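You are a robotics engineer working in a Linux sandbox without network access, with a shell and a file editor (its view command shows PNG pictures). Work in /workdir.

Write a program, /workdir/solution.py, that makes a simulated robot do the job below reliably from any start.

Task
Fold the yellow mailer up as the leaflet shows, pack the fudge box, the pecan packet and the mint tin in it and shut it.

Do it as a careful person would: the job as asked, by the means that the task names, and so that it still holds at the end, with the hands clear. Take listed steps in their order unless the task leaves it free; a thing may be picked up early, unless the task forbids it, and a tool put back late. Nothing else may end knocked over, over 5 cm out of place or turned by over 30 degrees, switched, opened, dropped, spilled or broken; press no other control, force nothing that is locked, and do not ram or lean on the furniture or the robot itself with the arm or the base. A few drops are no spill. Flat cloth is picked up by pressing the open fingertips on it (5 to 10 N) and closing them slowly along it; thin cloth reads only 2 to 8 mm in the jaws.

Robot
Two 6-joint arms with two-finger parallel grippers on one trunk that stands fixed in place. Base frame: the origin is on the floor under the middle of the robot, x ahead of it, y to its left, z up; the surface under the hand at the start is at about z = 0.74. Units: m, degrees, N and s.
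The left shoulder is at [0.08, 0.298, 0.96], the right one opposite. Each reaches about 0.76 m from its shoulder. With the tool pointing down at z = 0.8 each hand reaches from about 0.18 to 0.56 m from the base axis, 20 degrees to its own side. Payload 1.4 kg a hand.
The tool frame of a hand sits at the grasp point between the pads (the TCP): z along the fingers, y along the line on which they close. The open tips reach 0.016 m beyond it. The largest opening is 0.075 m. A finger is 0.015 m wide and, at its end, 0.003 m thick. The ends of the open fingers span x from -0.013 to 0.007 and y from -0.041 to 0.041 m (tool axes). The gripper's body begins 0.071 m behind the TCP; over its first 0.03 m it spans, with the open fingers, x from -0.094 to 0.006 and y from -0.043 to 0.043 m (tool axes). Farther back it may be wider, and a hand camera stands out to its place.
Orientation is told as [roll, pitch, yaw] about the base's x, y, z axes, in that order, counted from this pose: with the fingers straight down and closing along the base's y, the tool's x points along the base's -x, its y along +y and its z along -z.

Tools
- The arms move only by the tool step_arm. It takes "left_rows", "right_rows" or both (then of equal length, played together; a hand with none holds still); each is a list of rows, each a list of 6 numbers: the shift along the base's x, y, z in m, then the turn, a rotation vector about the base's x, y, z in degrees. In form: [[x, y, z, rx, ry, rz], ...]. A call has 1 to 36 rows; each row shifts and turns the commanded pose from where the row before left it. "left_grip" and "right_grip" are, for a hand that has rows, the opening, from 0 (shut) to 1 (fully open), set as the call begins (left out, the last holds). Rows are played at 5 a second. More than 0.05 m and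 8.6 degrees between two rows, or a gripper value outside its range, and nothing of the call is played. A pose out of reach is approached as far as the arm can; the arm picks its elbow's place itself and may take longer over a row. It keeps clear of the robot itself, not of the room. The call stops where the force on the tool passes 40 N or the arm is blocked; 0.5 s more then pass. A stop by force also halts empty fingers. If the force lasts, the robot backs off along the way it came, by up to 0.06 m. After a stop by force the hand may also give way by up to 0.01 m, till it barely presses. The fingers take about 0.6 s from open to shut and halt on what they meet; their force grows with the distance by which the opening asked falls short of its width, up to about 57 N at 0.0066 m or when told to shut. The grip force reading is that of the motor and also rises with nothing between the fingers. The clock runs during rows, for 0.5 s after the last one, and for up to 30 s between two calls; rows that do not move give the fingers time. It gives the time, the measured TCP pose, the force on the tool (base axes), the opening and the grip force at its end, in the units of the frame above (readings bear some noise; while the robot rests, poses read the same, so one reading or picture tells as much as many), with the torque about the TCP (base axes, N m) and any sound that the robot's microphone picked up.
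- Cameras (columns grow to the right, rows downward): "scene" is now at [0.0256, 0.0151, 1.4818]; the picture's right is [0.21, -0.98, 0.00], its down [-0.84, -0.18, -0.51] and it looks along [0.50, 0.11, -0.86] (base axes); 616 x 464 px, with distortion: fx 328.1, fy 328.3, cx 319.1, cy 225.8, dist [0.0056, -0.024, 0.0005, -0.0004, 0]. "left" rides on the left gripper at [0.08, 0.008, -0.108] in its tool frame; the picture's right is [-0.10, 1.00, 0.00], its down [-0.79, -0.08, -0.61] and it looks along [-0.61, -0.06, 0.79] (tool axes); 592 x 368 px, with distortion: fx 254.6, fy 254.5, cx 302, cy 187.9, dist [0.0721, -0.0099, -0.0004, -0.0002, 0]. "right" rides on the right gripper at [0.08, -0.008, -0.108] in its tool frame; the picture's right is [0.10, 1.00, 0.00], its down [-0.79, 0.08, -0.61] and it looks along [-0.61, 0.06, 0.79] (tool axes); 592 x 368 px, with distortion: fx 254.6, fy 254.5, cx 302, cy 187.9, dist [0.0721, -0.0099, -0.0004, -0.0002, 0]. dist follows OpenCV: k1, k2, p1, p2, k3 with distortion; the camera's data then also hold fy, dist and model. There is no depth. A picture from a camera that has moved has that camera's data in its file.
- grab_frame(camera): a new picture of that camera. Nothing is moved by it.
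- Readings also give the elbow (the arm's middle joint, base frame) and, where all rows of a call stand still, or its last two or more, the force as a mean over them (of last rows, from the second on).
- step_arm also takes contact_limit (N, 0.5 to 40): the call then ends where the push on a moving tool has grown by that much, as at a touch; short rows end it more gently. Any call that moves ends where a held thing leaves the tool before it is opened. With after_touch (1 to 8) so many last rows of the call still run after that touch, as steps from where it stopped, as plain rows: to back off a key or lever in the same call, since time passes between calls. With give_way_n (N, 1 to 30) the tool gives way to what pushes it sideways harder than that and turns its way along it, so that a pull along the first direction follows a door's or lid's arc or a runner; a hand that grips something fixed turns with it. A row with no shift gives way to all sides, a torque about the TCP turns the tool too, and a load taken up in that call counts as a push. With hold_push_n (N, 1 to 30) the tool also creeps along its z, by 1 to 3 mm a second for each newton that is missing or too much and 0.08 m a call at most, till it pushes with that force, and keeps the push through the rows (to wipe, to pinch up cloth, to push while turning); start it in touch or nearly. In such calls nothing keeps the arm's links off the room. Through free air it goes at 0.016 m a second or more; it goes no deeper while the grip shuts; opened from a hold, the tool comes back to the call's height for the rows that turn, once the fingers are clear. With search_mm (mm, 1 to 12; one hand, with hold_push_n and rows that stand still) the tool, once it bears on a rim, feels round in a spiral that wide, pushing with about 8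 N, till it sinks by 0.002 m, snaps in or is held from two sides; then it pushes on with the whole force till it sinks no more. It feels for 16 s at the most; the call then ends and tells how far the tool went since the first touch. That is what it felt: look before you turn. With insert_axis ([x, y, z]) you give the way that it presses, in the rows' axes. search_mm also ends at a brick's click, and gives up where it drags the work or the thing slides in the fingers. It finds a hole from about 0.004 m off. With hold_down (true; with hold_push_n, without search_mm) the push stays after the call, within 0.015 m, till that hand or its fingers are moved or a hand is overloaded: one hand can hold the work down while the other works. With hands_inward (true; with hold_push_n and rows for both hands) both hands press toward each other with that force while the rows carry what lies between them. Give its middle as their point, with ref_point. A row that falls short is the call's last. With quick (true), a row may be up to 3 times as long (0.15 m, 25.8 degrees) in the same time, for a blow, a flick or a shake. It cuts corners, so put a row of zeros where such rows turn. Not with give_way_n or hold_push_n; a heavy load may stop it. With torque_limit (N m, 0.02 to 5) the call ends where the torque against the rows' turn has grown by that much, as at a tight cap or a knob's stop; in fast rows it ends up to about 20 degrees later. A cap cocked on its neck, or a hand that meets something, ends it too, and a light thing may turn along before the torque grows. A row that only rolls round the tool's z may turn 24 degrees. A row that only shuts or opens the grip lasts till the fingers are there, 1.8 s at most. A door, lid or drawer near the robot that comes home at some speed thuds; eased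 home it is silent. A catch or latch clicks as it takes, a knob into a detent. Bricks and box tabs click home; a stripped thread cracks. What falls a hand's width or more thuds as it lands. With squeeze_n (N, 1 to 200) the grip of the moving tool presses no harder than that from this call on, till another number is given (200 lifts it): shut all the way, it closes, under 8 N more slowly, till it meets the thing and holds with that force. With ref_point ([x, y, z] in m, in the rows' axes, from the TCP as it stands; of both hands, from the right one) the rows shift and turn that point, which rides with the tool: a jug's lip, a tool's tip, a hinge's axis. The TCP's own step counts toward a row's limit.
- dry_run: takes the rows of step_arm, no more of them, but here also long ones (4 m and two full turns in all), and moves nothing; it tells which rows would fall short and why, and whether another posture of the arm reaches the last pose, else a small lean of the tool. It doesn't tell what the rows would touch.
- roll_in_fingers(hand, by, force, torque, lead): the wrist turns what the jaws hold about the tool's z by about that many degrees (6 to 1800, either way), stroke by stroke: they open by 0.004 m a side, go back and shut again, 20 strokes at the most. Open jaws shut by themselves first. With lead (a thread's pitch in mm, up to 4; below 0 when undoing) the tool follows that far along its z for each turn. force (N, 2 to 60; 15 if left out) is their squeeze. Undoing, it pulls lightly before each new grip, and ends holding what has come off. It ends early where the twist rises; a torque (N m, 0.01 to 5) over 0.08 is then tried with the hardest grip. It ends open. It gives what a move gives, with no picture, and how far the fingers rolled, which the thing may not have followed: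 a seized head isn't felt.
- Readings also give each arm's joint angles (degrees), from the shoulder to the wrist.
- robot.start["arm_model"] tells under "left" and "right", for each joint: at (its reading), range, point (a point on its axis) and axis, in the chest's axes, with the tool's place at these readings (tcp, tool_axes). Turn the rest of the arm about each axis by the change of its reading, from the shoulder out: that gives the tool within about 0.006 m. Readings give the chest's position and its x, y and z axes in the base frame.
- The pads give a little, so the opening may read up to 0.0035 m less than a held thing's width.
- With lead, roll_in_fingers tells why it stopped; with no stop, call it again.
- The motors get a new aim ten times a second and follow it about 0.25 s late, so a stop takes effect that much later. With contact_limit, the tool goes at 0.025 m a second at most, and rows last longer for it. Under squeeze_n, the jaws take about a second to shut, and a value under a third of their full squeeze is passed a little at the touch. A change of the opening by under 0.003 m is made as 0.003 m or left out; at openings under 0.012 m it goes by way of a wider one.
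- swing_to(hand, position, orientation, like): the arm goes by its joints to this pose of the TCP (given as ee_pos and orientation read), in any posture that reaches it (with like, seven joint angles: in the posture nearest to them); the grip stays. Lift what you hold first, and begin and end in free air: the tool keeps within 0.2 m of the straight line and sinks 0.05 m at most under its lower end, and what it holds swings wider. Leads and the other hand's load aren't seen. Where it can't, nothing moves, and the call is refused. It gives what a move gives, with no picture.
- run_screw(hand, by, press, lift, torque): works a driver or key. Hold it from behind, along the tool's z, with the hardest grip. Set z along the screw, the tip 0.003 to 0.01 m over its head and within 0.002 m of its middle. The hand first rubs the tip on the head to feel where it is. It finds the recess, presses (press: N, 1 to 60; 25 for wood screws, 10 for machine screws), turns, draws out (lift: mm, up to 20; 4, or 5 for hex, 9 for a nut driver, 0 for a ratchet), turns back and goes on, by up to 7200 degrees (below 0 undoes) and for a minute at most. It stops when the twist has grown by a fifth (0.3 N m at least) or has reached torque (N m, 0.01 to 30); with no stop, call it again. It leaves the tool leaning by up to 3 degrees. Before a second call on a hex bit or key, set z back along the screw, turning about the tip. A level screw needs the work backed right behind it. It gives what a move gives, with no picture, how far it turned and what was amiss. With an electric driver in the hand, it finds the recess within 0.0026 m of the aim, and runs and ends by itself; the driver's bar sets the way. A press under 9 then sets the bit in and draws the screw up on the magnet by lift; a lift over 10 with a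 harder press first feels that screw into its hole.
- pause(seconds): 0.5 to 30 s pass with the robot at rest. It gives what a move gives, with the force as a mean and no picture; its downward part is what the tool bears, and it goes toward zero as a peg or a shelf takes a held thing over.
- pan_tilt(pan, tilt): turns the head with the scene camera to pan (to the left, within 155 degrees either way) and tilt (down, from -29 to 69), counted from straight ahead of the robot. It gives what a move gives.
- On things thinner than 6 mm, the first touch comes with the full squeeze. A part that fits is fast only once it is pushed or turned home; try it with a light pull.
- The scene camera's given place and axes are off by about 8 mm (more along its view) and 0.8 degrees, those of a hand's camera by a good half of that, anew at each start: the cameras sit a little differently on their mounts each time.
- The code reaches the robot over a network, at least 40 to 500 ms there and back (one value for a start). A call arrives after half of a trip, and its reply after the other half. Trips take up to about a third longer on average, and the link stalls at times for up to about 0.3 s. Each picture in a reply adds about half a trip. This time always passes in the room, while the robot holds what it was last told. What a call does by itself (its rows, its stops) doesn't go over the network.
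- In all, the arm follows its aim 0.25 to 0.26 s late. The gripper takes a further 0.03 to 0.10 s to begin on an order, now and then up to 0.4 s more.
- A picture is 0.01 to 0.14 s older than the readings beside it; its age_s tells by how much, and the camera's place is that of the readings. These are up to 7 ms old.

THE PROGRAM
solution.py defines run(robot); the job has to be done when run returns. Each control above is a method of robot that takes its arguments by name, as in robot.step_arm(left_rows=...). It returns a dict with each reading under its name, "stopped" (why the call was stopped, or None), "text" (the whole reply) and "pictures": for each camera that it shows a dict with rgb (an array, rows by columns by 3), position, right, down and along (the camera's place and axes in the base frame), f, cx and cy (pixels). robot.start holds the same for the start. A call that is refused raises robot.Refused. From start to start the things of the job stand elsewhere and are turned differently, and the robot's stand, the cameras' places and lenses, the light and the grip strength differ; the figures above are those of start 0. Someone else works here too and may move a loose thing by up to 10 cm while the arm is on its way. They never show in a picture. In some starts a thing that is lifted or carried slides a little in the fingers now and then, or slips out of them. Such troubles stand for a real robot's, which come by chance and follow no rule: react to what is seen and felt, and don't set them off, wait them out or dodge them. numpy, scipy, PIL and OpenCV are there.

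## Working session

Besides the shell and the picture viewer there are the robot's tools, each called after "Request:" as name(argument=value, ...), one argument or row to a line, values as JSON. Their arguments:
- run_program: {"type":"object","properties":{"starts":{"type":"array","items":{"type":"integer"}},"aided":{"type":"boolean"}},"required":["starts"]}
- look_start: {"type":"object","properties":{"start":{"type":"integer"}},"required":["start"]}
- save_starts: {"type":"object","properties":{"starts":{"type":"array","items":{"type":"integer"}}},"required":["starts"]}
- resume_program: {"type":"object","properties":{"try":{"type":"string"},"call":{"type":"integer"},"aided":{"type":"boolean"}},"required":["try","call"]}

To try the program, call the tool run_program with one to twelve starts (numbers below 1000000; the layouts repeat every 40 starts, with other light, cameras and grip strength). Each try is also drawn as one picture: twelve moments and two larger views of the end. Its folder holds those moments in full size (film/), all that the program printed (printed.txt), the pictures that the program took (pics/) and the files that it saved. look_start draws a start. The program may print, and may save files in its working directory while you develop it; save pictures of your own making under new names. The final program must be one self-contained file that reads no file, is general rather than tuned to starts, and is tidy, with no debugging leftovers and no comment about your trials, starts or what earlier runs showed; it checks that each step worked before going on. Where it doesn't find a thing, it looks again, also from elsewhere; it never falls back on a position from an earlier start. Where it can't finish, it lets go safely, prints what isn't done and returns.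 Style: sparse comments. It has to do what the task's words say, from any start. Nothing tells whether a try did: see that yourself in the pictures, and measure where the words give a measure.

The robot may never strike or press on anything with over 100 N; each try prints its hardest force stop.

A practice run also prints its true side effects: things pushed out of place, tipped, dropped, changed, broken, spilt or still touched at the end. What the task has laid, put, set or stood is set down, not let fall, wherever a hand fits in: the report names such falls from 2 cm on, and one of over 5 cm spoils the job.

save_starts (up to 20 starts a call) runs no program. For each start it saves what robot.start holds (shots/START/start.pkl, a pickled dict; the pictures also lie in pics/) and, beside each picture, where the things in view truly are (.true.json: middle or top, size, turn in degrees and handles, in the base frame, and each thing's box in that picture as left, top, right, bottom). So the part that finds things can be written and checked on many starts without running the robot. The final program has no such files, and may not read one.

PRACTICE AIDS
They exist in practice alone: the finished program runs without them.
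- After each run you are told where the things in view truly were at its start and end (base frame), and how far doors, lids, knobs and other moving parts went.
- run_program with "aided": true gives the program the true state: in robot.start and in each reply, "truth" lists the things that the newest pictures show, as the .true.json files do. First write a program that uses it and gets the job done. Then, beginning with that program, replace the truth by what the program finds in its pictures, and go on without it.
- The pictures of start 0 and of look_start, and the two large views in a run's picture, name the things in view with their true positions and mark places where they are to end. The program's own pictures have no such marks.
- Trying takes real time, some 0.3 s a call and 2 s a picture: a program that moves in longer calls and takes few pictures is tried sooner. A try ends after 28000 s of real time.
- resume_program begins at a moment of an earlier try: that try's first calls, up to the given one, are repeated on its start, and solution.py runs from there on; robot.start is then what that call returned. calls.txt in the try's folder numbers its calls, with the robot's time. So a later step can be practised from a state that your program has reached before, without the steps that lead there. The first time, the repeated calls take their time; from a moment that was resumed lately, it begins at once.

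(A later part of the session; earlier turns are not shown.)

```bash
cd /workdir && cat pack.py job.py
```

```text
from steps import *

LEAN = 33


def grasp(middle, yaw, lean):
    """The grip across an item whose underside has this middle; the hand leans along it, toward yaw."""
    along = slope(0, yaw)
    return middle + (.006 + .0065 * abs(sin(lean))) * Z - .005 * sin(lean) * along, hand_axes(Z * cos(lean) + along * sin(lean), along)


class Packer(Folder):
    def views(self):
        yield self.look('scene')
        for x, y in ((.27, .42), (.3, .25), (.52, .33)):
            for hand in HANDS:
                pose = self.vantage(hand, np.array([x, -SIGN[hand] * y, TABLE]), Z, -X if x > .4 else SIGN[hand] * -Y, .2)
                if self.arm[hand].margin([pose]) > 0:
                    self.play({hand: self.swing(hand, *pose)}, 2, **{hand + '_grip': 1})
                    view = self.look(hand)
                    self.away(hand)
                    yield view

    def spot(self, *names):
        """Where these items lie on the table: the middle of the underside and the turn."""
        found = {}
        for view in self.views():
            for name in set(names) - set(found):
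                reach = (self.leaflet - .1) / 2 / MM
                _, middle, yaw = find_item(view, name, (.13 + MM * reach, 0), (reach, 600), range(0, 180, 12), 3)
                score, middle, yaw = find_item(view, name, middle, 6, yaw + np.arange(-10, 11, 2), 1)
                self.seen_item(name, score, middle, yaw)
                if score > 1.15:
                    found[name] = middle, yaw
            if len(found) == len(names):
                self.items.update(found)
                return
        raise Trouble(f'the {min(set(names) - set(found))} is not in sight')

    def grasp_room(self, hand, middle, yaw, lean):
        tip, R = grasp(middle, yaw, lean)
        return self.arm[hand].margin([(tip, R), (tip + .035 * Z, R), (tip - .06 * R[:, 2] + .02 * Z, R)])

    def plan_grasp(self, name, leans):
        middle, yaw = self.items[name]
        hands = HANDS if middle[1] > 0 else HANDS[::-1]
        for need in (10, 8 if LEAN in leans else 3):
            for hand in hands[:1 + (abs(middle[1]) < .1)]:
                for lean in leans:
                    room, best = max((self.grasp_room(hand, middle, a, lean), a) for a in (yaw, yaw + 180))
                    if room > need and (name, lean) not in self.shunned:
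                        return hand, best, lean

    def pick(self, name, hand, yaw, lean):
        middle = self.items[name][0]
        tip, R = grasp(middle, yaw, lean)
        self.hover(hand, tip, R, .075, .02 * Z - .06 * R[:, 2])
        self.move(hand, (None,))
        score, middle, yaw = find_item(self.look(hand), name, middle, 20, yaw + np.arange(-24, 25, 2), 1)
        self.seen_item(name, score, middle, yaw)
        if score < 1:
            raise Moved(f'the {name} is not where it was')
        tip, R = grasp(middle, yaw, lean)
        self.follow(hand, [(tip - gap * R[:, 2], R, 0 * Z) for gap in (.04, .03, .022, 0)])
        self.move(hand, (None,), grip=0, squeeze_n=15, hold=6)
        self.say('grip', hand)
        self.check_load(hand, name)
        self.loaded = True
        self.move(hand, (tip + .032 * Z,), step=.02)

    def check_load(self, hand, name):
        if abs(self.width(hand) - MM * ITEMS[name][1]) > .006:
            raise Trouble(f'the {name} is not in the fingers')

    def set_down(self, hand, name, middle, yaw, lean):
        tip, R = grasp(middle, yaw, lean)
        self.move(hand, (tip + .01 * Z, R), (tip - .002 * Z,), (None, None, -2 * Z), step=.01, hold=1)
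        self.say('set', hand)
        self.check_load(hand, name)
        if self.tip(hand)[2] > tip[2] + .009:
            return False
        self.loaded = False
        self.move(hand, (tip, R, 0 * Z), grip=(ITEMS[name][1] + 16) / 75, squeeze_n=200, hold=3)
        return True

    def clearance(self, middle):
        """How far a place is beyond the room that the flat blank needs where it lies and where it is turned."""
        if self.angles['front'] > 25:
            return np.linalg.norm(middle - self.t) - .25
        blank = self.t + self.outline() @ self.R.T
        return min(np.linalg.norm(middle[:2] - (.38, 0)) - .36, np.linalg.norm((blank - middle)[:, :2], axis=1).min() - .09)

    def berth(self, name, hand, lean):
        """A free place at that hand's side, where it can set the item down now and take it for packing later."""
        others = np.array([middle for other, (middle, _) in self.items.items() if other != name] + [np.zeros(3)])
        places = [np.array([x, -SIGN[hand] * y, TABLE]) for x in np.arange(self.edge + .06, min(self.leaflet - .07, .55), .02) for y in np.arange(.26, .47, .02)]
        places = [p for p in places if np.linalg.norm(others - p, axis=1).min() > .105]
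        places.sort(key=lambda p: np.linalg.norm(p - self.items[name][0]) - 8 * min(self.clearance(p), .02))
        for later, now in ((14, 12), (14, 4), (8, 3)):
            for place in places:
                for yaw in 180 + SIGN[hand] * np.array([20, 45]):
                    if self.grasp_room(hand, place, yaw, LEAN) > later and self.grasp_room(hand, place, yaw, lean) > now:
                        return place, yaw
        raise Trouble(f'there is no room for the {name}')

    def rake(self, name):
        """Draws an item that no hand can grip to where one can."""
        middle, yaw = self.items[name]
        hand = LEFT if middle[1] > 0 else RIGHT
        way = (self.arm[hand].real.points[0] + .36 * X - middle) * [1, 1, 0]
        heading = np.degrees(np.arctan2(way[1], way[0]))
        half = MM * min(ITEMS[name][0] / max(abs(cos(heading - yaw)), .01), ITEMS[name][1] / max(abs(sin(heading - yaw)), .01)) / 2
        for lean in (0, 20, 30, 40, 50, 56):
            start = middle - unit(way) * (half + .014 + .014 * np.tan(np.radians(lean))) + .005 * Z
            end = start + unit(way) * min(.11, np.linalg.norm(way) + .015)
            for camera in (90, -90):
                R = hand_axes(slope(90 - lean, heading), slope(0, heading + camera))
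                if start[0] < self.leaflet - .01 and self.arm[hand].margin([(start, R), (start + .04 * Z, R), (end, R)]) > 3:
                    self.hover(hand, start, R, 0, .08 * Z + .05 * unit(way))
                    self.move(hand, (start + .04 * Z, R), (start,), (end,), step=.01, hold=1)
                    self.say('raked', hand)
                    self.lift(hand, .02 * Z - .008 * unit(way), .08 * Z)
                    return self.away(hand)
        raise Trouble(f'the {name} is out of reach')

    def park(self, name):
        for _ in range(4):
            plan = self.plan_grasp(name, (0, 12, 24, -15, -30))
            if plan:
                break
            self.rake(name)
            self.shunned.clear()
            self.spot(name)
        else:
            raise Trouble(f'the {name} is out of reach')
        hand, _, lean = plan
        place, yaw = self.berth(name, hand, lean)
        try:
            self.pick(name, *plan)
        except OutOfReach:
            self.shunned.add((name, lean))
            raise
        self.play({hand: self.glide(hand, *grasp(place + .032 * Z, yaw, lean))})
        if not self.set_down(hand, name, place, yaw, lean):
            raise Trouble(f'the {name} does not come down')
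        self.lift(hand, .08 * Z)
        self.away(hand)
        self.items[name] = place, yaw

    def clear_table(self):
        self.locate()
        self.spot(*ITEMS)
        for name in sorted(ITEMS, key=lambda name: self.clearance(self.items[name][0])):
            middle = self.items[name][0]
            if self.clearance(middle) < -.01 and self.clearance(self.berth(name, LEFT if middle[1] > 0 else RIGHT, 0)[0]) > self.clearance(middle) + .02:
                self.park(name)
                self.locate()

    def packed(self, name, floor):
        view = self.look('scene')
        score, middle, yaw = find_item(view, name, self.t, (26, 60), range(0, 180, 10), 2, TABLE + MM * floor)
        self.seen_item(name, score, middle, yaw)
        centre = view.grid(self.point(LEFT, 0, 8, 0), 15, 3, TABLE + MM * (floor + ITEMS[name][2]))[1]
        return score > .35 and (view.sample(view.share, centre) < .42).mean() > .25

    def lay_in(self, name, floor):
        self.spot(name)
        if not self.plan_grasp(name, [LEAN]) or self.clearance(self.items[name][0]) < 0:
            self.park(name)
            self.spot(name)
        plan = self.plan_grasp(name, [LEAN])
        if not plan:
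            raise Trouble(f'the {name} does not lie as it should')
        hand, aim = plan[0], (105 - ITEMS[name][0]) / 4
        self.pick(name, *plan)
        self.locate()

        def at(x, y, z):
            return grasp(self.point(hand, x, y, z), self.yaw() - 90, LEAN)
        self.play({hand: self.glide(hand, *at(240, -20, 32))})
        self.move(hand, at(170, -20, 38), at(150, -20, 82), at(20, -20, 82), at(0, -5, 82))
        for y in (aim, aim + 8, aim - 8):
            self.move(hand, (*at(0, y, 78), 0 * Z), step=.01, hold=1)
            self.say('over', hand)
            if self.set_down(hand, name, self.point(hand, 0, y, floor), self.yaw() - 90, LEAN):
                break
        else:
            raise Trouble(f'the {name} does not come down')
        self.move(hand, at(0, 0, floor + 30), at(0, -20, 90), at(160, -30, 110), step=.025)
        self.away(hand)

    def pack(self, name, floor):
        """Lays an item into the box, on what lies there, with its underside so many mm above the table."""
        if not self.packed(name, floor):
            self.centre()
            self.lay_in(name, floor)
            self.locate()
            if not self.packed(name, floor):
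                raise Trouble(f'the {name} is not in the box')
        del self.items[name]
from pack import *


def wing_grip(hand, bent, lid, lean=54):
    s = SIGN[hand]
    R, t = fold({'back': 89, 'lid': lid, hand + ' wing': bent})[hand + ' wing']
    return MM * (t + R @ [120 * s, 186, 0]), hand_axes(R @ (s * X * cos(lean) + Y * sin(lean)), -R @ Y), R[:, 2]


def outside(panel, x, depth, lid, flap=0):
    """A point on the outer face of the lid or its flap, so far from the crease, and the way into that face."""
    R, t = fold({'back': 89, 'lid': lid, 'flap': flap})[panel]
    return MM * (t + R @ [x, PANELS[panel][1][1] + depth, -2.5]), R[:, 2]


class Job(Packer):
    def __init__(self, robot):
        super().__init__(robot)
        self.holder, self.items, self.shunned = None, {}, set()

    def both(self, ways, hold=0, step=.03, **options):
        self.play({h: self.trace(h, way, step) for h, way in ways.items()}, hold, **options)

    def leave_wing(self, hand, width):
        self.move(hand, (None, None, 0 * Z), grip=width / .075, hold=3)
        tip, R = self.arm[hand].place()
        tip = tip - .035 * R[:, 2]
        self.move(hand, (tip,), (tip + self.vector(hand, .06, .005, .01),), (self.point(hand, 200, -50, 150), self.axes(hand, 45, -50)), step=.02)

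    def fold_wings(self):
        """Folds both wings in, brings the lid down till they are in the box, and creases it."""
        def wing(hand, bent, lid):
            tip, R, inward = wing_grip(hand, bent, lid)
            if hand == LEFT and bent > 55:
                R = turn(unit(np.cross(inward, -R[:, 2])), (bent - 55) * .68) @ R
                tip = tip + .0085 * unit(R[:, 1] * (R[:, 1] @ inward))
            return *self.placed((tip, R)), self.R @ inward * bent * .03 - 1.5 * Z

        def on_lid(lid, push):
            tip, inward = outside('flap', -20, 22, lid)
            return *self.placed((tip, hand_axes(slope(55, 180), -X))), push * self.R @ inward
        self.centre()
        start = [*[self.angles[h + ' wing'] for h in HANDS], self.angles['lid']]
        grips = {h: wing(h, start[k], start[2])[:2] for k, h in enumerate(HANDS)}
        self.approach(lambda: {h: self.swing(h, tip, R, -.06 * R[:, 2]) for h, (tip, R) in grips.items()}, left_grip=.5, right_grip=.5)
        self.both({h: [grips[h]] for h in HANDS}, 1, .012)
        self.both({h: [(None,)] for h in HANDS}, 4, left_grip=0, right_grip=0, squeeze_n=200)
        self.say('pinched', *HANDS)
        for hand in HANDS:
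            self.check_hold(hand, hand + ' wing')
        self.doubts.update({'left wing': 30, 'right wing': 30, 'lid': 20})
        for stages, options in (([start, (54, 54, 0)], {}), ([(56, 56, 0), (97, 93, 0)], {'left_grip': .02 / .075}), ([(97, 93, 0), (97, 93, 42)], {})):
            self.both({h: [wing(h, stage[k], stage[2]) for stage in between(stages, (5, 5, 3))] for k, h in enumerate(HANDS)}, 1, **options)
            self.say('folded', *HANDS)
        self.press(RIGHT, 1.5)
        self.leave_wing(LEFT, .03)
        tip, R, inward = on_lid(40, 1)
        self.move(LEFT, (self.point(LEFT, 170, 0, 200), R), (tip - .025 * inward,), grip=0)
        self.move(LEFT, on_lid(40, 0), on_lid(43, 1), step=.008, hold=1)
        self.say('on', *HANDS)
        self.leave_wing(RIGHT, .018)
        self.move(LEFT, *[on_lid(lid, lid / 50) for lid in range(48, 89, 5)], on_lid(88, 2.5), hold=2)
        self.say('down', LEFT)
        self.move(LEFT, *[on_lid(lid, 0) for lid in range(83, 30, -7)], (self.point(LEFT, 150, 0, 200),))
        self.expect('lid', 62, 5)
        for hand in HANDS:
            self.expect(hand + ' wing', 88, 30)
        self.away()
        self.locate()
        self.say('wings')
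        for hand in HANDS:
            if self.angles[hand + ' wing'] < 55:
                raise Trouble(f'the {hand} wing is not in the box')
            self.expect(hand + ' wing', 88)

    def brace(self):
        """Plants the left fingertips on the table behind the box, as a stop for it."""
        tip, R = self.placed((MM * np.array([30, 87, 3]), hand_axes(slope(50, 182), -X)))
        self.hover(LEFT, tip, R, 0, self.vector(LEFT, -.006, .02, .1))
        self.move(LEFT, (tip + self.vector(LEFT, -.006, .012, .022), R), (tip + self.vector(LEFT, -.006, -.005, .02),), step=.015)
        self.move(LEFT, (tip,), *[(None, None, -push * Z) for push in range(1, 6)], (None, None, -12 * Z), step=.004, hold=1)
        self.say('planted', LEFT)
        self.move(LEFT, (None, None, self.vector(LEFT, 0, -2, -15)), hold=1)
        self.holder = LEFT

    def see_lid(self):
        """Finds the angles of the lid and its flap from the side."""
        tip, R = self.vantage(RIGHT, self.point(RIGHT, 40, -20, 70), self.vector(RIGHT, *slope(70, 0)), self.vector(RIGHT, 1, 0, 0), .14)
        corner = self.point(RIGHT, 135, -130, 170)
        self.play({RIGHT: self.glide(RIGHT, corner, R)})
        self.move(RIGHT, (tip,), grip=1, hold=1)
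        self.settle(RIGHT)
        view = self.look(RIGHT)
        self.move(RIGHT, (corner,))
        view.hide_hand(view.tip, view.tool, self.width(RIGHT))
        evidence, box = view.evidence(), Shape(view, self.t, self.yaw(), self.angles)
        fits = [box.changed(angles={'lid': lid, 'flap': flap}).slid(evidence, 16) for lid in range(24, 93, 4) for flap in range(0, 111, 10)]
        shape = max(fits, key=lambda fit: fit[0])[1]
        shape = shape.fitted(shape.angles, {'lid': 3, 'flap': 6})
        share = shape.score(evidence) / (evidence[cv2.dilate(shape.mask(), np.ones((61, 61))) > 0] > 0).sum()
        self.note('lid', shape.angles['lid'], shape.angles['flap'], self.R.T @ (shape.t - self.t) * 1000, shape.yaw - self.yaw(), share)
        self.say('looked')
        for panel in ('lid', 'flap'):
            self.expect(panel, shape.angles[panel], 15)
        if share < .65 or apart(shape, self.t, self.yaw()) > 35:
            raise Moved('the box has moved')
        self.t = self.t + self.R[:, 1] * ((shape.t - self.t) @ self.R[:, 1])
        return self.angles['lid'], self.angles['flap']

    def in_front(self, y, z, push=0, down=0):
        return self.point(RIGHT, -12, y, z), self.axes(RIGHT, 47, -44, (-1, -.5, 0)), self.vector(RIGHT, 0, push, -down)

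    def on_flap(self, lid, flap, push=0):
        """The right fingertips on the flap's outer face, pushing into it."""
        _, y, z = outside('flap', 0, 43, lid, flap)[0] / MM
        return self.in_front(y + 3 * cos(lid + flap), z + 1, -push * cos(lid + flap), push * sin(lid + flap))

    def bend_flap(self):
        """Bends the flat flap by pressing it down over the front wall."""
        lid = self.angles['lid']
        self.hover(RIGHT, *self.on_flap(lid, -15)[:2], 0, .03 * Z)
        self.move(RIGHT, *[self.on_flap(*stage) for stage in between([(lid, -15, 0), (lid, 0, 1), (86, 0, 1.5), (86, 20, 3.5), (84, 60, 5.5)], (4, 7, 2))], hold=1)
        self.say('bent', *HANDS)
        self.move(RIGHT, self.in_front(-110, 75), self.in_front(-135, 100), step=.015)
        self.expect('lid', 68)
        self.expect('flap', 21)

    def crease_flap(self):
        """Catches the flap's edge on the back of the fingers and pushes it well in, which leaves it bent by half and the lid high."""
        _, y, z = outside('flap', 0, 58, self.angles['lid'], self.angles['flap'])[0] / MM
        z -= 24
        self.hover(RIGHT, *self.in_front(y - 26, z)[:2], 0, self.vector(RIGHT, .02, -.01, .05))
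        self.move(RIGHT, self.in_front(y - 26, z), self.in_front(y - 8, z), step=.015)
        self.say('before', RIGHT)
        stages = between([(y - 8, z, 0), (y - 4, z - 3, 3), (max(y, -100), 64, 6), (-78, 64, 6), (-64, 72, 5), (-54, 73, 5)], (7, 10, 3))
        self.follow(RIGHT, [self.in_front(*stage) for stage in stages])
        self.move(RIGHT, self.in_front(-73, 92, 3), self.in_front(-85, 116), self.in_front(-120, 125), step=.008)

    def astride(self, y, z, push=0, down=0, roll=21):
        """Open jaws over the flap's crease, placed by the fingertip that is in front."""
        across = np.array([0, cos(roll), sin(roll)])
        R = hand_axes(self.R @ (np.cross(X, across) * cos(32) + X * sin(32)), self.R @ X)
        return self.point(RIGHT, *([18, y + 1, z + 4] + 27 * across)), R, self.vector(RIGHT, 0, push, -down)

    def tuck_flap(self):
        """One finger pushes the bent flap in over the front wall while the other brings the lid down."""
        def on_face(lid, flap, push=0, depth=44):
            return self.astride(*outside('flap', 0, depth, lid, flap)[0][1:] / MM, push, push / 2)
        lid, flap = self.angles['lid'], self.angles['flap']
        self.hover(RIGHT, *on_face(lid, flap - 25)[:2], .054, self.vector(RIGHT, .01, -.01, .03))
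        self.move(RIGHT, on_face(lid, flap - 25), on_face(lid, flap - 8), step=.01)
        self.say('before', RIGHT)
        stages = between([(lid, flap - 8, 0, 44), (lid + 2, flap + 15, 1, 43), (50, 92, 3, 38), (51, 116, 3.5, 36)], (4, 10, 5, 5))
        inside = (-37, 88, 3.5, 2), (-39, 81, 3.5, 2.5), (-41, 77, 3.5, 3.5), (-45, 75, 3, 6), (-50, 74, 2, 8, 15), (-55, 74, 1, 8, 8)
        self.follow(RIGHT, [*[on_face(*stage) for stage in stages], *[self.astride(*stage) for stage in inside]])
        self.lift(RIGHT, self.vector(RIGHT, 0, -.008, .015), self.vector(RIGHT, .02, -.02, .09))

    def press_lid(self):
        at = self.in_front
        self.hover(RIGHT, *at(-28, 135)[:2], 0, 0)
        self.move(RIGHT, at(-30, 100, 0, 2), at(-34, 70, 0, 5), at(-34, 70, 0, 12), step=.008, hold=3)
        self.say('shut', *HANDS)
        self.lift(RIGHT, .01 * Z, .07 * Z)

    def shut(self):
        self.brace()
        step = None
        for _ in range(12):
            lid, flap = self.see_lid()
            if step == self.press_lid and lid > 82 and flap > 45:
                break
            step = self.press_lid if flap > (62 if lid > 76 else 80) else self.bend_flap if flap < 10 else self.tuck_flap if flap > 40 and lid < 61 else self.crease_flap
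            step()
        else:
            raise Trouble('the flap does not go in')
        self.lift(LEFT, self.vector(LEFT, .03, .01, .1))
        self.holder = None
        self.away()

    def recover(self):
        """Opens the hands where they are, takes them clear and looks where the mailer has got to."""
        low = [hand for hand in HANDS if self.tip(hand)[2] < .97]
        loaded, self.loaded, self.holder = self.loaded, False, None
        for hand in low:
            self.arm[hand].q, self.arm[hand].force = self.arm[hand].joints(self.reply), np.zeros(6)
        for hand in low:
            with suppress(Trouble):
                if loaded and self.width(hand) > .038 and self.reply[hand + '_gripper_force'] > 5:
                    self.move(hand, ([*self.tip(hand)[:2], TABLE + .008],), step=.005, contact_limit=8)
            with suppress(Trouble):
                self.move(hand, (None,), hold=1)
                self.move(hand, (None,), grip=min(self.width(hand) + .025, .075) / .075, squeeze_n=200, hold=3)
        for hand in low:
            for shift in (-.03 * self.felt(hand)[1][:, 2], .06 * Z):
                with suppress(Trouble):
                    self.lift(hand, shift)
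        self.away()

    def insist(self, step, *args, tries=5):
        for attempt in range(tries):
            try:
                if attempt and step != self.survey:
                    self.locate()
                self.note('STEP', step.__name__, *args)
                return step(*args)
            except Trouble as trouble:
                self.note('TROUBLE', step.__name__, trouble, self.where())
                if attempt == tries - 1:
                    raise
                self.recover()

    def work(self):
        self.call('pan_tilt', pan=0, tilt=60)
        self.insist(self.survey)
        self.surveyed()
        self.insist(self.clear_table)
        for wall in ('front', 'back'):
            self.insist(self.raise_wall, wall)
        for hand in HANDS:
            self.insist(self.fold_ears, hand)
        for step in (self.fold_left_side, self.fold_right_side, self.centre):
            self.insist(step)
        floor = 2 * HALF
        for name, size in ITEMS.items():
            self.insist(self.pack, name, floor)
            floor += size[2]
        self.insist(self.fold_wings)
        self.insist(self.shut)
```

```bash
cd /workdir && cat see.py sight.py
```

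```text
from core import *
from scipy.ndimage import map_coordinates

TABLE = .74
MM = .001
HALF = 1.35
ITEMS = {'fudge box': (85, 48, 18), 'pecan packet': (75, 50, 17), 'mint tin': (70, 44, 17)}
REDNESS = {'fudge box': (-.04, .39), 'pecan packet': (.39, 2), 'mint tin': (-2, -.12)}
FINGER = (0, .01, .002), (.05, .052, .02), (.075, .105, .035), (.095, .105, .04)


def mirrored(half):
    return half + [(-x, y) for x, y in half[::-1]]


def make_panels():
    """Each panel's parent, a point and the direction of its crease, and its outline, in mm on the flat blank."""
    panels = {
        'base': (None, (0, 0), X, mirrored([(93.4, -54), (93.4, 54)])),
        'front': ('base', (0, -54), -X, mirrored([(4, -108.6), (9, -112.5), (11, -119), (90, -119), (90, -54)])),
        'back': ('base', (0, 54), X, mirrored([(90, 54), (90, 119)])),
        'lid': ('back', (0, 119), X, mirrored([(82, 119), (82, 223.7)])),
        'flap': ('lid', (0, 223.7), X, mirrored([(77, 223.7), (77, 264), (74.6, 273), (68, 279.4), (59, 281.8)]))}
    ear = [(90, 57), (136, 57), (138.3, 60), (138.3, 104), (116, 117), (90, 117.5)]
    wing = [(82, 121), (95, 124), (110, 134), (125, 150), (137.7, 168), (137.7, 199), (82, 216.5)]
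    for side, s in SIGN.items():
        for name, parent, outline in (
                ('front ear', 'front', [(x, -y) for x, y in ear]), ('back ear', 'back', ear), ('wing', 'lid', wing),
                ('wall', 'base', [(93.4, -55.4), (158.3, -55.4), (158.3, 55.4), (93.4, 55.4)]),
                ('rim', side + ' wall', [(158.3, -50.8), (165.1, -50.8), (165.1, 50.8), (158.3, 50.8)]),
                ('liner', side + ' rim', [(165.1, -50.8), (228, -49.5), (228, 49.5), (165.1, 50.8)])):
            panels[f'{side} {name}'] = parent, (s * outline[0][0], 0), -s * Y, [(s * x, y) for x, y in outline]
    for name, (parent, point, axis, outline) in panels.items():
        order = 1 if cv2.contourArea(np.float32(outline), True) > 0 else -1
        panels[name] = parent, np.r_[point, 0.], axis, np.c_[outline[::order], np.zeros(len(outline))]
    return panels


PANELS = make_panels()


def fold(angles):
    """Each panel's axes and origin in the mailer's frame."""
    frames = {'base': (np.eye(3), HALF * Z)}
    for name, (parent, point, axis, _) in PANELS.items():
        if parent:
            (R, t), bend = frames[parent], turn(axis, angles.get(name, 0))
            frames[name] = R @ bend, t + R @ (point - bend @ point)
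    return frames


def border(outline, step=4):
    """Points along an outline, with its directions and the outward ones."""
    marks = []
    for a, b in zip(outline, np.roll(outline, -1, 0)):
        n = max(1, int(np.linalg.norm(b - a) / step))
        marks += [(a + (b - a) * (k + .5) / n, unit(b - a), np.cross(unit(b - a), Z)) for k in range(n)]
    return np.swapaxes(marks, 0, 1)


BORDERS = {name: border(panel[3]) for name, panel in PANELS.items()}


def least_squares(residuals, x, rounds=3):
    for _ in range(rounds):
        r = residuals(x)
        J = np.array([residuals(x + 1e-5 * e) - r for e in np.eye(len(x))]).T / 1e-5
        w = (1 + r ** 2 / 4) ** -.5
        x = x - np.linalg.lstsq(J * w[:, None], r * w, rcond=None)[0]
    return x


class View:
    """A picture with its camera."""

    def __init__(self, picture):
        self.rgb = picture['rgb']
        self.p = np.array(picture['position'], float)
        self.R = Rotation.from_matrix(np.array([picture[k] for k in ('right', 'down', 'along')]).T).as_matrix()
        self.told = self.p, self.R
        self.K = np.array([[picture['f'], 0, picture['cx']], [0, picture.get('fy', picture['f']), picture['cy']], [0, 0, 1.]])
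        self.dist = np.array(picture.get('dist', [0] * 5), float)
        r, g, b = np.moveaxis(self.rgb.astype(np.float32), 2, 0)
        self.yellow = np.minimum(r, 1.4 * g) - b
        self.share = self.yellow / (np.maximum(r, g) + 12)
        self.hidden = np.zeros(r.shape, np.uint8)

    def project(self, points):
        c = (points - self.p) @ self.R
        x, y = np.moveaxis(c[..., :2] / np.maximum(c[..., 2:], .001), -1, 0)
        k1, k2, p1, p2, k3 = self.dist
        r = np.minimum(x * x + y * y, 3)
        gain = 1 + r * (k1 + r * (k2 + r * k3))
        bent = np.stack([x * gain + 2 * p1 * x * y + p2 * (r + 2 * x * x), y * gain + 2 * p2 * x * y + p1 * (r + 2 * y * y)], -1)
        return np.clip(bent * np.diag(self.K)[:2] + self.K[:2, 2], -3000, 3000)

    def on_plane(self, pixels, z):
        flat = cv2.undistortPoints(np.array(pixels, float).reshape(-1, 1, 2), self.K, self.dist).reshape(-1, 2)
        rays = np.c_[flat, np.ones(len(flat))] @ self.R.T
        return self.p + rays * (z - self.p[2]) / rays[:, 2:]

    def sample(self, image, pixels, outside=0):
        return map_coordinates(image, [pixels[..., 1], pixels[..., 0]], order=1, cval=outside, output=np.float32)

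    def evidence(self):
        return np.float32(np.where(self.share > .42, 1, np.where(self.rgb.max(2) > 30, -1, 0)) * (self.hidden == 0))

    def clear(self, pixels):
        return self.sample(self.hidden, pixels, 1) == 0

    def grid(self, middle, reach, cell, z):
        """The points of a level grid about the middle, and their pixels; reach and cell are in mm."""
        x, y = np.meshgrid(*[m + MM * cell * np.arange(-(r // cell), r // cell + 1) for m, r in zip(middle, reach * np.ones(2))])
        points = np.stack([x, y, np.full(x.shape, z)], -1)
        return points, self.project(points)

    def hide_limb(self, a, b, radius):
        for point in np.linspace(a, b, 12):
            cv2.circle(self.hidden, np.int32(self.project(point)), int(radius * self.K[0, 0] / max((point - self.p) @ self.R[:, 2], .1)), 1, -1)

    def hide_hand(self, tip, R, width, margin=8):
        mask = np.zeros_like(self.hidden)
        parts = [[(x, y, -up) for up in (.078, .11) for x in (-.105, .006) for y in (-.055, .055)]]
        for s in (-1, 1):
            parts.append([point for up, back, thick in FINGER for point in ((.005, s * width / 2, -up), (.005, s * (width / 2 + thick), -up), (-back, s * width / 2, -up))])
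        for part in parts:
            cv2.fillConvexPoly(mask, cv2.convexHull(np.int32(self.project(tip + np.array(part) @ R.T))), 1)
        self.hidden |= cv2.dilate(mask, np.ones((2 * margin + 1,) * 2))

    def apex(self, near):
        """Where a fingertip ends in front of the card, close to that pixel."""
        u, v = np.meshgrid(near[0] + np.arange(-30, 30, .25), near[1] + np.arange(-26, 26, .25))
        yellow = self.sample(self.yellow, np.stack([u, v], -1))
        card = self.sample(self.share, np.stack([u, v], -1)) > .45
        if card.mean() < .5:
            return None
        level = cv2.blur(yellow * card, (41, 41)) / (cv2.blur(np.float32(card), (41, 41)) + 1e-6)
        labels = cv2.connectedComponents(np.uint8(yellow <= np.maximum(.55 * level, 15)))[1]
        finger = labels == np.bincount(labels[-1][labels[-1] > 0], minlength=2)[1:].argmax() + 1
        if not finger.any():
            return None
        top = v[finger].min()
        end, stem = finger & (v < top + 1.5), finger & (abs(v - top - 6) < .5)
        if top < v.min() + 2 or not stem.any() or np.ptp(u[stem]) > 14 or abs(u[stem].mean() - u[end].mean()) > 4:
            return None
        return np.array([u[end].mean(), top])


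def flat_shape(yaw, cell=4, size=300):
    image = np.zeros((2 * size // cell + 1,) * 2, np.float32)
    for panel in PANELS.values():
        cv2.fillPoly(image, [np.int32((panel[3] @ turn(Z, yaw).T + size)[:, :2] / cell * 16)], 1, shift=4)
    return image


def find_blank(view, middle, reach, yaws, cell=4):
    """The place and turn at which the flat blank covers the yellow best, and the share of it that is seen yellow."""
    points, pixels = view.grid(middle, reach + 300, cell, TABLE + .0027)
    evidence = np.float32(np.where(view.sample(view.share, pixels) > .42, 1, -.4) * view.clear(pixels))
    best = -np.inf,
    for yaw in yaws:
        shape = flat_shape(yaw, cell)
        _, score, _, (i, j) = cv2.minMaxLoc(cv2.matchTemplate(evidence, shape, cv2.TM_CCORR))
        best = max(best, (score / shape.sum(), *points[j + 300 // cell, i + 300 // cell, :2], yaw))
    return np.array([best[1], best[2], TABLE]), best[3], best[0]


def flat_outline():
    shape, marks = flat_shape(0, 1), np.concatenate(list(BORDERS.values()), 1)
    outside = [shape[tuple(np.int32(np.round(marks[0] + d * marks[2] + 300))[:, 1::-1].T)] == 0 for d in (2, 4, 6)]
    return marks[:, np.all(outside, 0)]


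OUTLINE = flat_outline()


def outward(view, points, along, out):
    """The pixels of points on an edge, the outward directions there, and the pixels per mm."""
    pixels = view.project(points)
    step = view.project(points + MM * along) - pixels
    scale = np.linalg.norm(step, axis=1, keepdims=True) + 1e-9
    across = step[:, ::-1] * [1, -1] / scale
    return pixels, across * np.sign(((view.project(points + MM * out) - pixels) * across).sum(1, keepdims=True)), scale


def match_edge(view, pixels, across, reach):
    """For pixels of the card's outline: the nearby edge of the yellow, and which were found."""
    steps = np.arange(-reach - 3, reach + 3.1, .5)
    line = pixels[:, None] + across[:, None] * steps[:, None]
    yellow, share = view.sample(view.yellow, line), view.sample(view.share, line)
    rows = np.arange(len(pixels))[:, None]
    window = (yellow[:, 4:-8] - yellow[:, 8:-4]).argmax(1)[:, None] + np.arange(1, 12)
    slope = yellow[rows, window]
    offset = steps[window[:, 0]] + .5 * np.clip((slope - slope[:, -1:]) / (slope[:, :1] - slope[:, -1:] + .001), 0, 1).sum(1) - .25
    found = (share[rows, window][:, 0] > .45) & (share[rows, window][:, -1] < .3) & view.clear(line[rows, window]).all(1) & view.clear(pixels)
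    return pixels + across * offset[:, None], found


def place_camera(view, t, R, spread=(.02, .05)):
    """Moves the camera to where it sees the flat blank as pictured; tells how much of the outline fits."""
    points, along, out = OUTLINE @ R.T
    points = t + MM * (points + 2 * HALF * Z)
    p, axes, x = view.p, view.R, np.zeros(6)

    def residuals(x):
        view.p, view.R = p + spread[0] * x[:3], rotation(spread[1] * x[3:]) @ axes
        return np.r_[((view.project(points) - edge) * across * np.sqrt(np.minimum(scale, 1))).sum(1)[found] / max(.5, reach / 4), x]
    for reach in (20, 20, 12, 8, 4, 3):
        pixels, across, scale = outward(view, points, along, out)
        edge, found = match_edge(view, pixels, across, reach)
        x = least_squares(residuals, x)
        misfit = residuals(x)[:-6]
    return int((abs(misfit) < 2.5).sum())


class Shape:
    """The partly folded mailer as a camera sees it."""

    def __init__(self, view, t, yaw, angles):
        self.view, self.t, self.yaw, self.angles = view, t, yaw, angles
        self.faces, R = {}, turn(Z, yaw)
        for name, (axes, origin) in fold(angles).items():
            axes, origin = R @ axes, t + MM * R @ origin
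            self.faces[name] = axes, origin + MM * HALF * axes[:, 2] * np.sign((view.p - origin) @ axes[:, 2])

    def changed(self, shift=0, yaw=0, angles={}):
        return Shape(self.view, self.t + shift, self.yaw + yaw, {**self.angles, **angles})

    def mask(self):
        mask = np.zeros_like(self.view.hidden)
        for name, (axes, origin) in self.faces.items():
            cv2.fillPoly(mask, [np.int32(16 * self.view.project(origin + MM * PANELS[name][3] @ axes.T))], 1, shift=4)
        return mask

    def marks(self):
        return np.concatenate([BORDERS[name] @ axes.T * [[[MM]], [[1]], [[1]]] + np.outer(X, origin)[:, None] for name, (axes, origin) in self.faces.items()], 1)

    def score(self, evidence):
        return float(evidence[self.mask() > 0].sum())

    def slid(self, evidence, reach):
        """The best score within so many pixels, and the shape that is moved there."""
        mask = self.mask()
        left, top, width, height = cv2.boundingRect(mask)
        area = np.pad(evidence, reach)[top:top + height + 2 * reach, left:left + width + 2 * reach]
        _, score, _, place = cv2.minMaxLoc(cv2.matchTemplate(area, np.float32(mask[top:top + height, left:left + width]), cv2.TM_CCORR))
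        middle = self.view.project(self.t + .02 * Z)
        return score, self.changed(np.diff(self.view.on_plane([middle, middle + place - reach], TABLE + .02), axis=0)[0])

    def fitted(self, expected, doubts):
        """The shape whose outline lies on the edges of the yellow, with its angles near those expected."""
        names, shape = list(doubts), self
        spread = np.array([doubts[name] for name in names], float)
        x = np.r_[0, 0, 0, [(self.angles[name] - expected[name]) / doubts[name] for name in names]]

        def build(x):
            return self.changed(np.r_[.02 * x[:2], 0], 5 * x[2], dict(zip(names, [expected[name] for name in names] + spread * x[3:])))

        def residuals(x):
            return np.r_[((self.view.project(build(x).marks()[0][used]) - edge[used]) * across[used]).sum(1) / max(.7, reach / 3), x]
        for reach in (5, 3, 2):
            mask, (pixels, across, _) = shape.mask(), outward(self.view, *shape.marks())
            edge, used = match_edge(self.view, pixels, across, reach)
            for step in (-2.5, 2, 4):
                used &= (self.view.sample(mask, pixels + step * across) > .5) == (step < 0)
            x = least_squares(residuals, x, 2)
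            shape = build(x)
        return shape


def find_mailer(view, t, yaw, expected, doubts):
    """The shape near the expected one that explains the yellow best, and the share of the yellow that it explains."""
    evidence, start = view.evidence(), Shape(view, t, yaw, expected)
    near = cv2.dilate(start.mask(), np.ones((101, 101)))
    total, best = (evidence[near > 0] > 0).sum() + 1, (-np.inf, start)
    loose = [name for name in doubts if doubts[name] > 5]

    def bend(shape):
        for name in loose:
            tries = [shape.changed(angles={name: a}) for a in np.arange(-2.5, 2.6, .25) * doubts[name] + expected[name] if -6 < a < 115]
            shape = max(tries, key=lambda s: s.score(evidence) - 12 * ((s.angles[name] - expected[name]) / doubts[name]) ** 2)
        return shape
    for yaws, reach in (([0], 4), (range(-12, 13, 4), 25), (range(-60, 61, 6), 60)):
        backs = expected['back'] + doubts['back'] * np.arange(-1.5, 1.6, .75) if 'back' in loose else [expected['back']]
        shape = max((start.changed(0, a, {'back': back}).slid(evidence, reach) for a in yaws for back in backs), key=lambda found: found[0])[1]
        shape = bend(bend(shape).slid(evidence, 5)[1]).fitted(expected, doubts)
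        best = max(best, (shape.score(evidence) / total, shape), key=lambda found: found[0])
        if best[0] > .9:
            break
    return best[1], best[0]


def find_leaflet(view):
    """The two ends of the foot of the white board that stands behind the work, or None."""
    points, pixels = view.grid((.72, 0), (260, 620), 4, TABLE)
    white = np.log(view.sample(view.rgb.min(2), pixels) + 12)
    u, v = np.meshgrid(*[np.arange(-240, 241, 4)] * 2)
    best = 0, None
    for yaw in range(-24, 25, 2):
        depth, along = u * cos(yaw) + v * sin(yaw), v * cos(yaw) - u * sin(yaw)
        steps = [(abs(along - middle) < 45) * np.sign(depth) * (abs(depth) < 18) for middle in (-135, -45, 45, 135)]
        steps += [(abs(depth - 30) < 20) * np.sign(190 - end * along) * (abs(end * along - 190) < 30) * 1 for end in (-1, 1)]
        steps = np.array([cv2.filter2D(white, -1, np.float32(step / (step > 0).sum())) for step in steps])
        score = (steps[:4].min(0) + steps.mean(0)) * (abs(points[..., 1]) < .42)
        if score.max() > best[0]:
            best = score.max(), points[np.unravel_index(score.argmax(), score.shape)] + np.outer([-.19, .19], turn(Z, yaw)[:, 1])
    return best


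def find_item(view, name, middle, reach, yaws, cell, floor=TABLE):
    """The score, place and turn of the best white label in a rim of that item's colour."""
    length, width, height = ITEMS[name]
    points, pixels = view.grid(middle, np.add(reach, 48), cell, floor + MM * height)
    image = np.stack([view.sample(view.rgb[..., k], pixels) for k in (0, 1)], -1) + 5
    pale = np.log(image.min(2) + 7)
    u, v = np.meshgrid(*[cell * np.arange(-(48 // cell), 48 // cell + 1)] * 2)
    best, inner = (-np.inf,), (slice(48 // cell, -(48 // cell)),) * 2
    for yaw in yaws:
        a, b = u * cos(yaw) + v * sin(yaw), v * cos(yaw) - u * sin(yaw)
        sides = []
        for out, along in ((a - .435 * length, b / width), (-a - .435 * length, b / width), (b - .39 * width, a / length), (-b - .39 * width, a / length)):
            kernel = -out * np.exp(-out ** 2 / 14) * (abs(along) < .36)
            sides.append(cv2.filter2D(pale, -1, kernel / np.where(kernel > 0, kernel[kernel > 0].sum(), -kernel[kernel < 0].sum()))[inner])
        rim = cv2.filter2D(image, -1, np.float32(abs(np.maximum(abs(a) - .435 * length, abs(b) - .39 * width) - 4) < 4))[inner]
        redness = np.log(rim[..., 0] / rim[..., 1])
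        score = (np.mean(sides, 0) + np.min(sides, 0)) * (redness > REDNESS[name][0]) * (redness < REDNESS[name][1])
        k = np.unravel_index(score.argmax(), score.shape)
        best = max(best, (score[k], points[inner][k] - MM * height * Z, yaw), key=lambda found: found[0])
    return best
from see import *

VANTAGES = (55, 90, 180, .13), (75, 150, 120, .1), (55, 135, 230, .11), (70, 110, 70, .11), (40, 80, 170, .14)


def apart(shape, t, yaw):
    """How far, in mm, the mailer's flaps lie from where that place and turn would have them."""
    return np.linalg.norm(shape.t - t) / MM + 2 * abs(wrap(shape.yaw - yaw))


def hand_axes(back, camera):
    """Tool axes from the direction fingertip to wrist and the side on which the camera is to be."""
    z = -unit(back)
    x = unit(camera - z * (z @ camera))
    return np.array([x, np.cross(z, x), z]).T


def slope(elevation, azimuth):
    return np.array([cos(elevation) * cos(azimuth), cos(elevation) * sin(azimuth), sin(elevation)])


class Sight(Body):
    """Keeps the mailer's frame (t, R), and fits the arms and cameras to pictures of the flat blank."""

    def __init__(self, robot):
        super().__init__(robot)
        self.start = {key: robot.start[key] for key in ('arm_model', 'chest axes', 'chest position')}
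        self.error = {h: np.zeros(18) for h in HANDS}
        self.scene_error, self.backdrop = (np.zeros(3), np.eye(3)), 0
        self.angles, self.doubts = dict.fromkeys(PANELS, 0.), {}

    def mount(self, hand, error):
        """A hand camera's place and axes, seen from the fingertips."""
        s = -SIGN[hand]
        along = unit([-.609, -.06 * s, .791])
        right = unit(np.cross([-.787, -.078 * s, -.612], along))
        return [.08, .0078 * s, -.1083] - TIP + error[12:15], rotation(error[15:]) @ np.array([right, np.cross(along, right), along]).T

    def look(self, camera):
        return self.view(camera, self.call('grab_frame', camera=camera)['pictures'][camera])

    def view(self, camera, picture):
        view = View(picture)
        if camera == 'scene':
            view.p, view.R = view.p + self.scene_error[0], self.scene_error[1] @ view.R
            view.hidden |= self.backdrop
            for hand in HANDS:
                (tip, R), elbow = self.felt(hand), np.array(self.reply[hand + '_elbow'])
                view.hide_hand(tip, R, self.reply[hand + '_grip_width'], 4)
                for limb in ((self.arm[hand].real.points[0], elbow, .075), (elbow, tip + R @ [-.04, 0, -.25], .07), (tip + R @ [-.04, 0, -.13], tip + R @ [-.06, 0, -.22], .08),
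                             (tip + R @ [0, 0, -.128], tip + R @ [.083, 0, -.128], .028)):
                    view.hide_limb(*limb)
            return view
        arm = self.arm[camera]
        place, axes = self.mount(camera, np.zeros(18))
        view.q = arm.read.solve(view.p - view.R @ axes.T @ place, view.R @ axes.T, arm.joints(self.reply), .1)[0]
        view.tip, view.tool = arm.place(view.q)
        place, axes = self.mount(camera, self.error[camera])
        view.p, view.R = view.tip + view.tool @ place, view.tool @ axes
        return view

    def note_backdrop(self, view, leaflet):
        """Keeps which pixels tell nothing of the mailer: the robot's chest, and yellow things beyond the work."""
        x, y = np.meshgrid(*map(np.arange, view.hidden.shape[::-1]))
        ground = view.on_plane(np.stack([x, y], -1), TABLE).reshape(*x.shape, 3)
        beyond = ((ground - leaflet[0]) @ unit(np.cross(leaflet[1] - leaflet[0], Z)) > .008) | (abs(ground[..., 1]) > .58)
        self.backdrop = cv2.dilate(np.uint8(beyond & (view.share > .33)), np.ones((5, 5))) | (ground[..., 0] < .21)

    def away(self, *hands):
        self.play({h: self.swing(h, np.array([.25, -SIGN[h] * .45, 1.]), turn(Y, -20) @ DOWN) for h in hands or HANDS})

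    def vantage(self, hand, target, back, camera, distance):
        """A pose from which the hand's camera sees the target past the fingertips."""
        R = hand_axes(back, camera)
        tip = target - distance * R @ unit([-.082, 0, .124])
        return tip, R

    def shoot(self, hand):
        view, width = self.look(hand), self.reply[hand + '_grip_width']
        corners = [np.array([.0065, s * (width / 2 + .001), 0]) for s in ((-1, 1) if width > .01 else (0,))]
        tips = [(corner, view.apex(view.project(view.tip + view.tool @ corner))) for corner in corners]
        view.hide_hand(view.tip, view.tool, width)
        t, yaw, _ = find_blank(view, self.t, 48, self.yaw() + np.arange(-8, 9, 2))
        R = turn(Z, yaw)
        if place_camera(view, t, R) >= 80:
            return dict(hand=hand, q=view.q, p=R.T @ (view.p - t), R=R.T @ view.R, lens=(view.K, view.dist), tips=[tip for tip in tips if tip[1] is not None])

    def yaw(self):
        return np.degrees(np.arctan2(self.R[1, 0], self.R[0, 0]))

    def adjust(self, shots, seen_from_above):
        """Fits the arms' errors and the blank's place to the hand cameras' shots."""
        spread = np.r_[[.035] * 6, [.003] * 3, [.009] * 3, [.007] * 3, [.008] * 3]
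        lens = View.__new__(View)

        def unpack(x):
            return dict(zip(HANDS, x[:36].reshape(2, 18) * spread)), seen_from_above.t + np.r_[.02 * x[36:38], 0], turn(Z, seen_from_above.yaw + 3 * x[38])

        def residuals(x):
            errors, t, R = unpack(x)
            chains, parts = {h: Chain(self.start, h, errors[h][:12]) for h in HANDS}, [x / 1.5]
            for shot in shots:
                tip, tool = chains[shot['hand']].forward(shot['q'])[:2]
                (lens.p, lens.R), (lens.K, lens.dist) = self.mount(shot['hand'], errors[shot['hand']]), shot['lens']
                seen = R @ shot['R'] @ lens.R.T
                parts += [(t + R @ shot['p'] - seen @ lens.p - tip) / .002, rotvec(seen @ tool.T) / .008]
                parts += [(lens.project(corner) - pixel) / .7 for corner, pixel in shot['tips']]
            return np.concatenate(parts)
        self.error, self.t, self.R = unpack(least_squares(residuals, np.zeros(39), 5))
        for h in HANDS:
            self.arm[h].real = Chain(self.start, h, self.error[h][:12])

    def survey(self):
        """Finds the flat blank and the leaflet from above, then fits both arms and all cameras to the blank."""
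        self.away()
        scene = self.look('scene')
        t, yaw, share = find_blank(scene, (.42, 0), 320, range(0, 360, 4))
        if share < .65:
            raise Trouble('the flat mailer is not in sight')
        self.find_leaflet(scene)
        blank, shots = Shape(scene, t, yaw, self.angles).fitted(self.angles, {}), []
        self.t, self.R = blank.t, turn(Z, blank.yaw)
        for hand in HANDS:
            s = -SIGN[hand]
            for elevation, azimuth, camera, distance in VANTAGES:
                for pull in (0, .04, .08, .12):
                    target = self.t + self.R @ [0, .02, 0] + pull * unit((self.arm[hand].real.points[0] - self.t) * [1, 1, 0])
                    try:
                        self.play({hand: self.swing(hand, *self.vantage(hand, target, slope(elevation, s * azimuth), slope(0, s * camera), distance))}, 3, **{hand + '_grip': 1})
                    except OutOfReach:
                        continue
                    shot = self.shoot(hand)
                    if apart(find_mailer(self.look('scene'), blank.t, blank.yaw, self.angles, {})[0], blank.t, blank.yaw) > 12:
                        raise Moved('the mailer has moved')
                    if shot:
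                        shots.append(shot)
                        self.adjust(shots, blank)
                    break
            self.away(hand)
            if sum(shot['hand'] == hand for shot in shots) < 2:
                raise Trouble(f'the {hand} camera does not see the mailer')
        scene = self.look('scene')
        if apart(find_mailer(scene, blank.t, blank.yaw, self.angles, {})[0], blank.t, blank.yaw) > 4:
            raise Moved('the mailer has moved')
        place_camera(scene, self.t, self.R, (.01, .025))
        self.scene_error = scene.p - scene.told[0], scene.R @ scene.told[1].T
        self.find_leaflet(scene)

    def find_leaflet(self, scene):
        score, foot = find_leaflet(scene)
        if score < .8:
            raise Trouble('the leaflet is not in sight')
        self.foot, self.leaflet, self.edge = foot, foot[:, 0].min(), foot[:, 0].mean() - .46
        self.note_backdrop(scene, foot)

    def expect(self, panel, angle, doubt=3):
        self.angles[panel], self.doubts[panel] = angle, doubt

    def glance(self):
        shape, share = find_mailer(self.look('scene'), self.t, self.yaw(), self.angles, self.doubts)
        self.seen(shape, share)
        return shape, share

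    def locate(self):
        """Finds the mailer and the angles of its doubtful panels from above; tells how far it is from where it was thought to be."""
        shape, share = self.glance()
        if share < .6:
            raise Trouble('the mailer does not look as it should')
        moved = apart(shape, self.t, self.yaw())
        self.t, self.R = shape.t, turn(Z, shape.yaw)
        self.angles.update({name: shape.angles[name] for name, doubt in self.doubts.items() if doubt > 5})
        self.doubts = {name: min(doubt, 10) for name, doubt in self.doubts.items()}
        return moved
```

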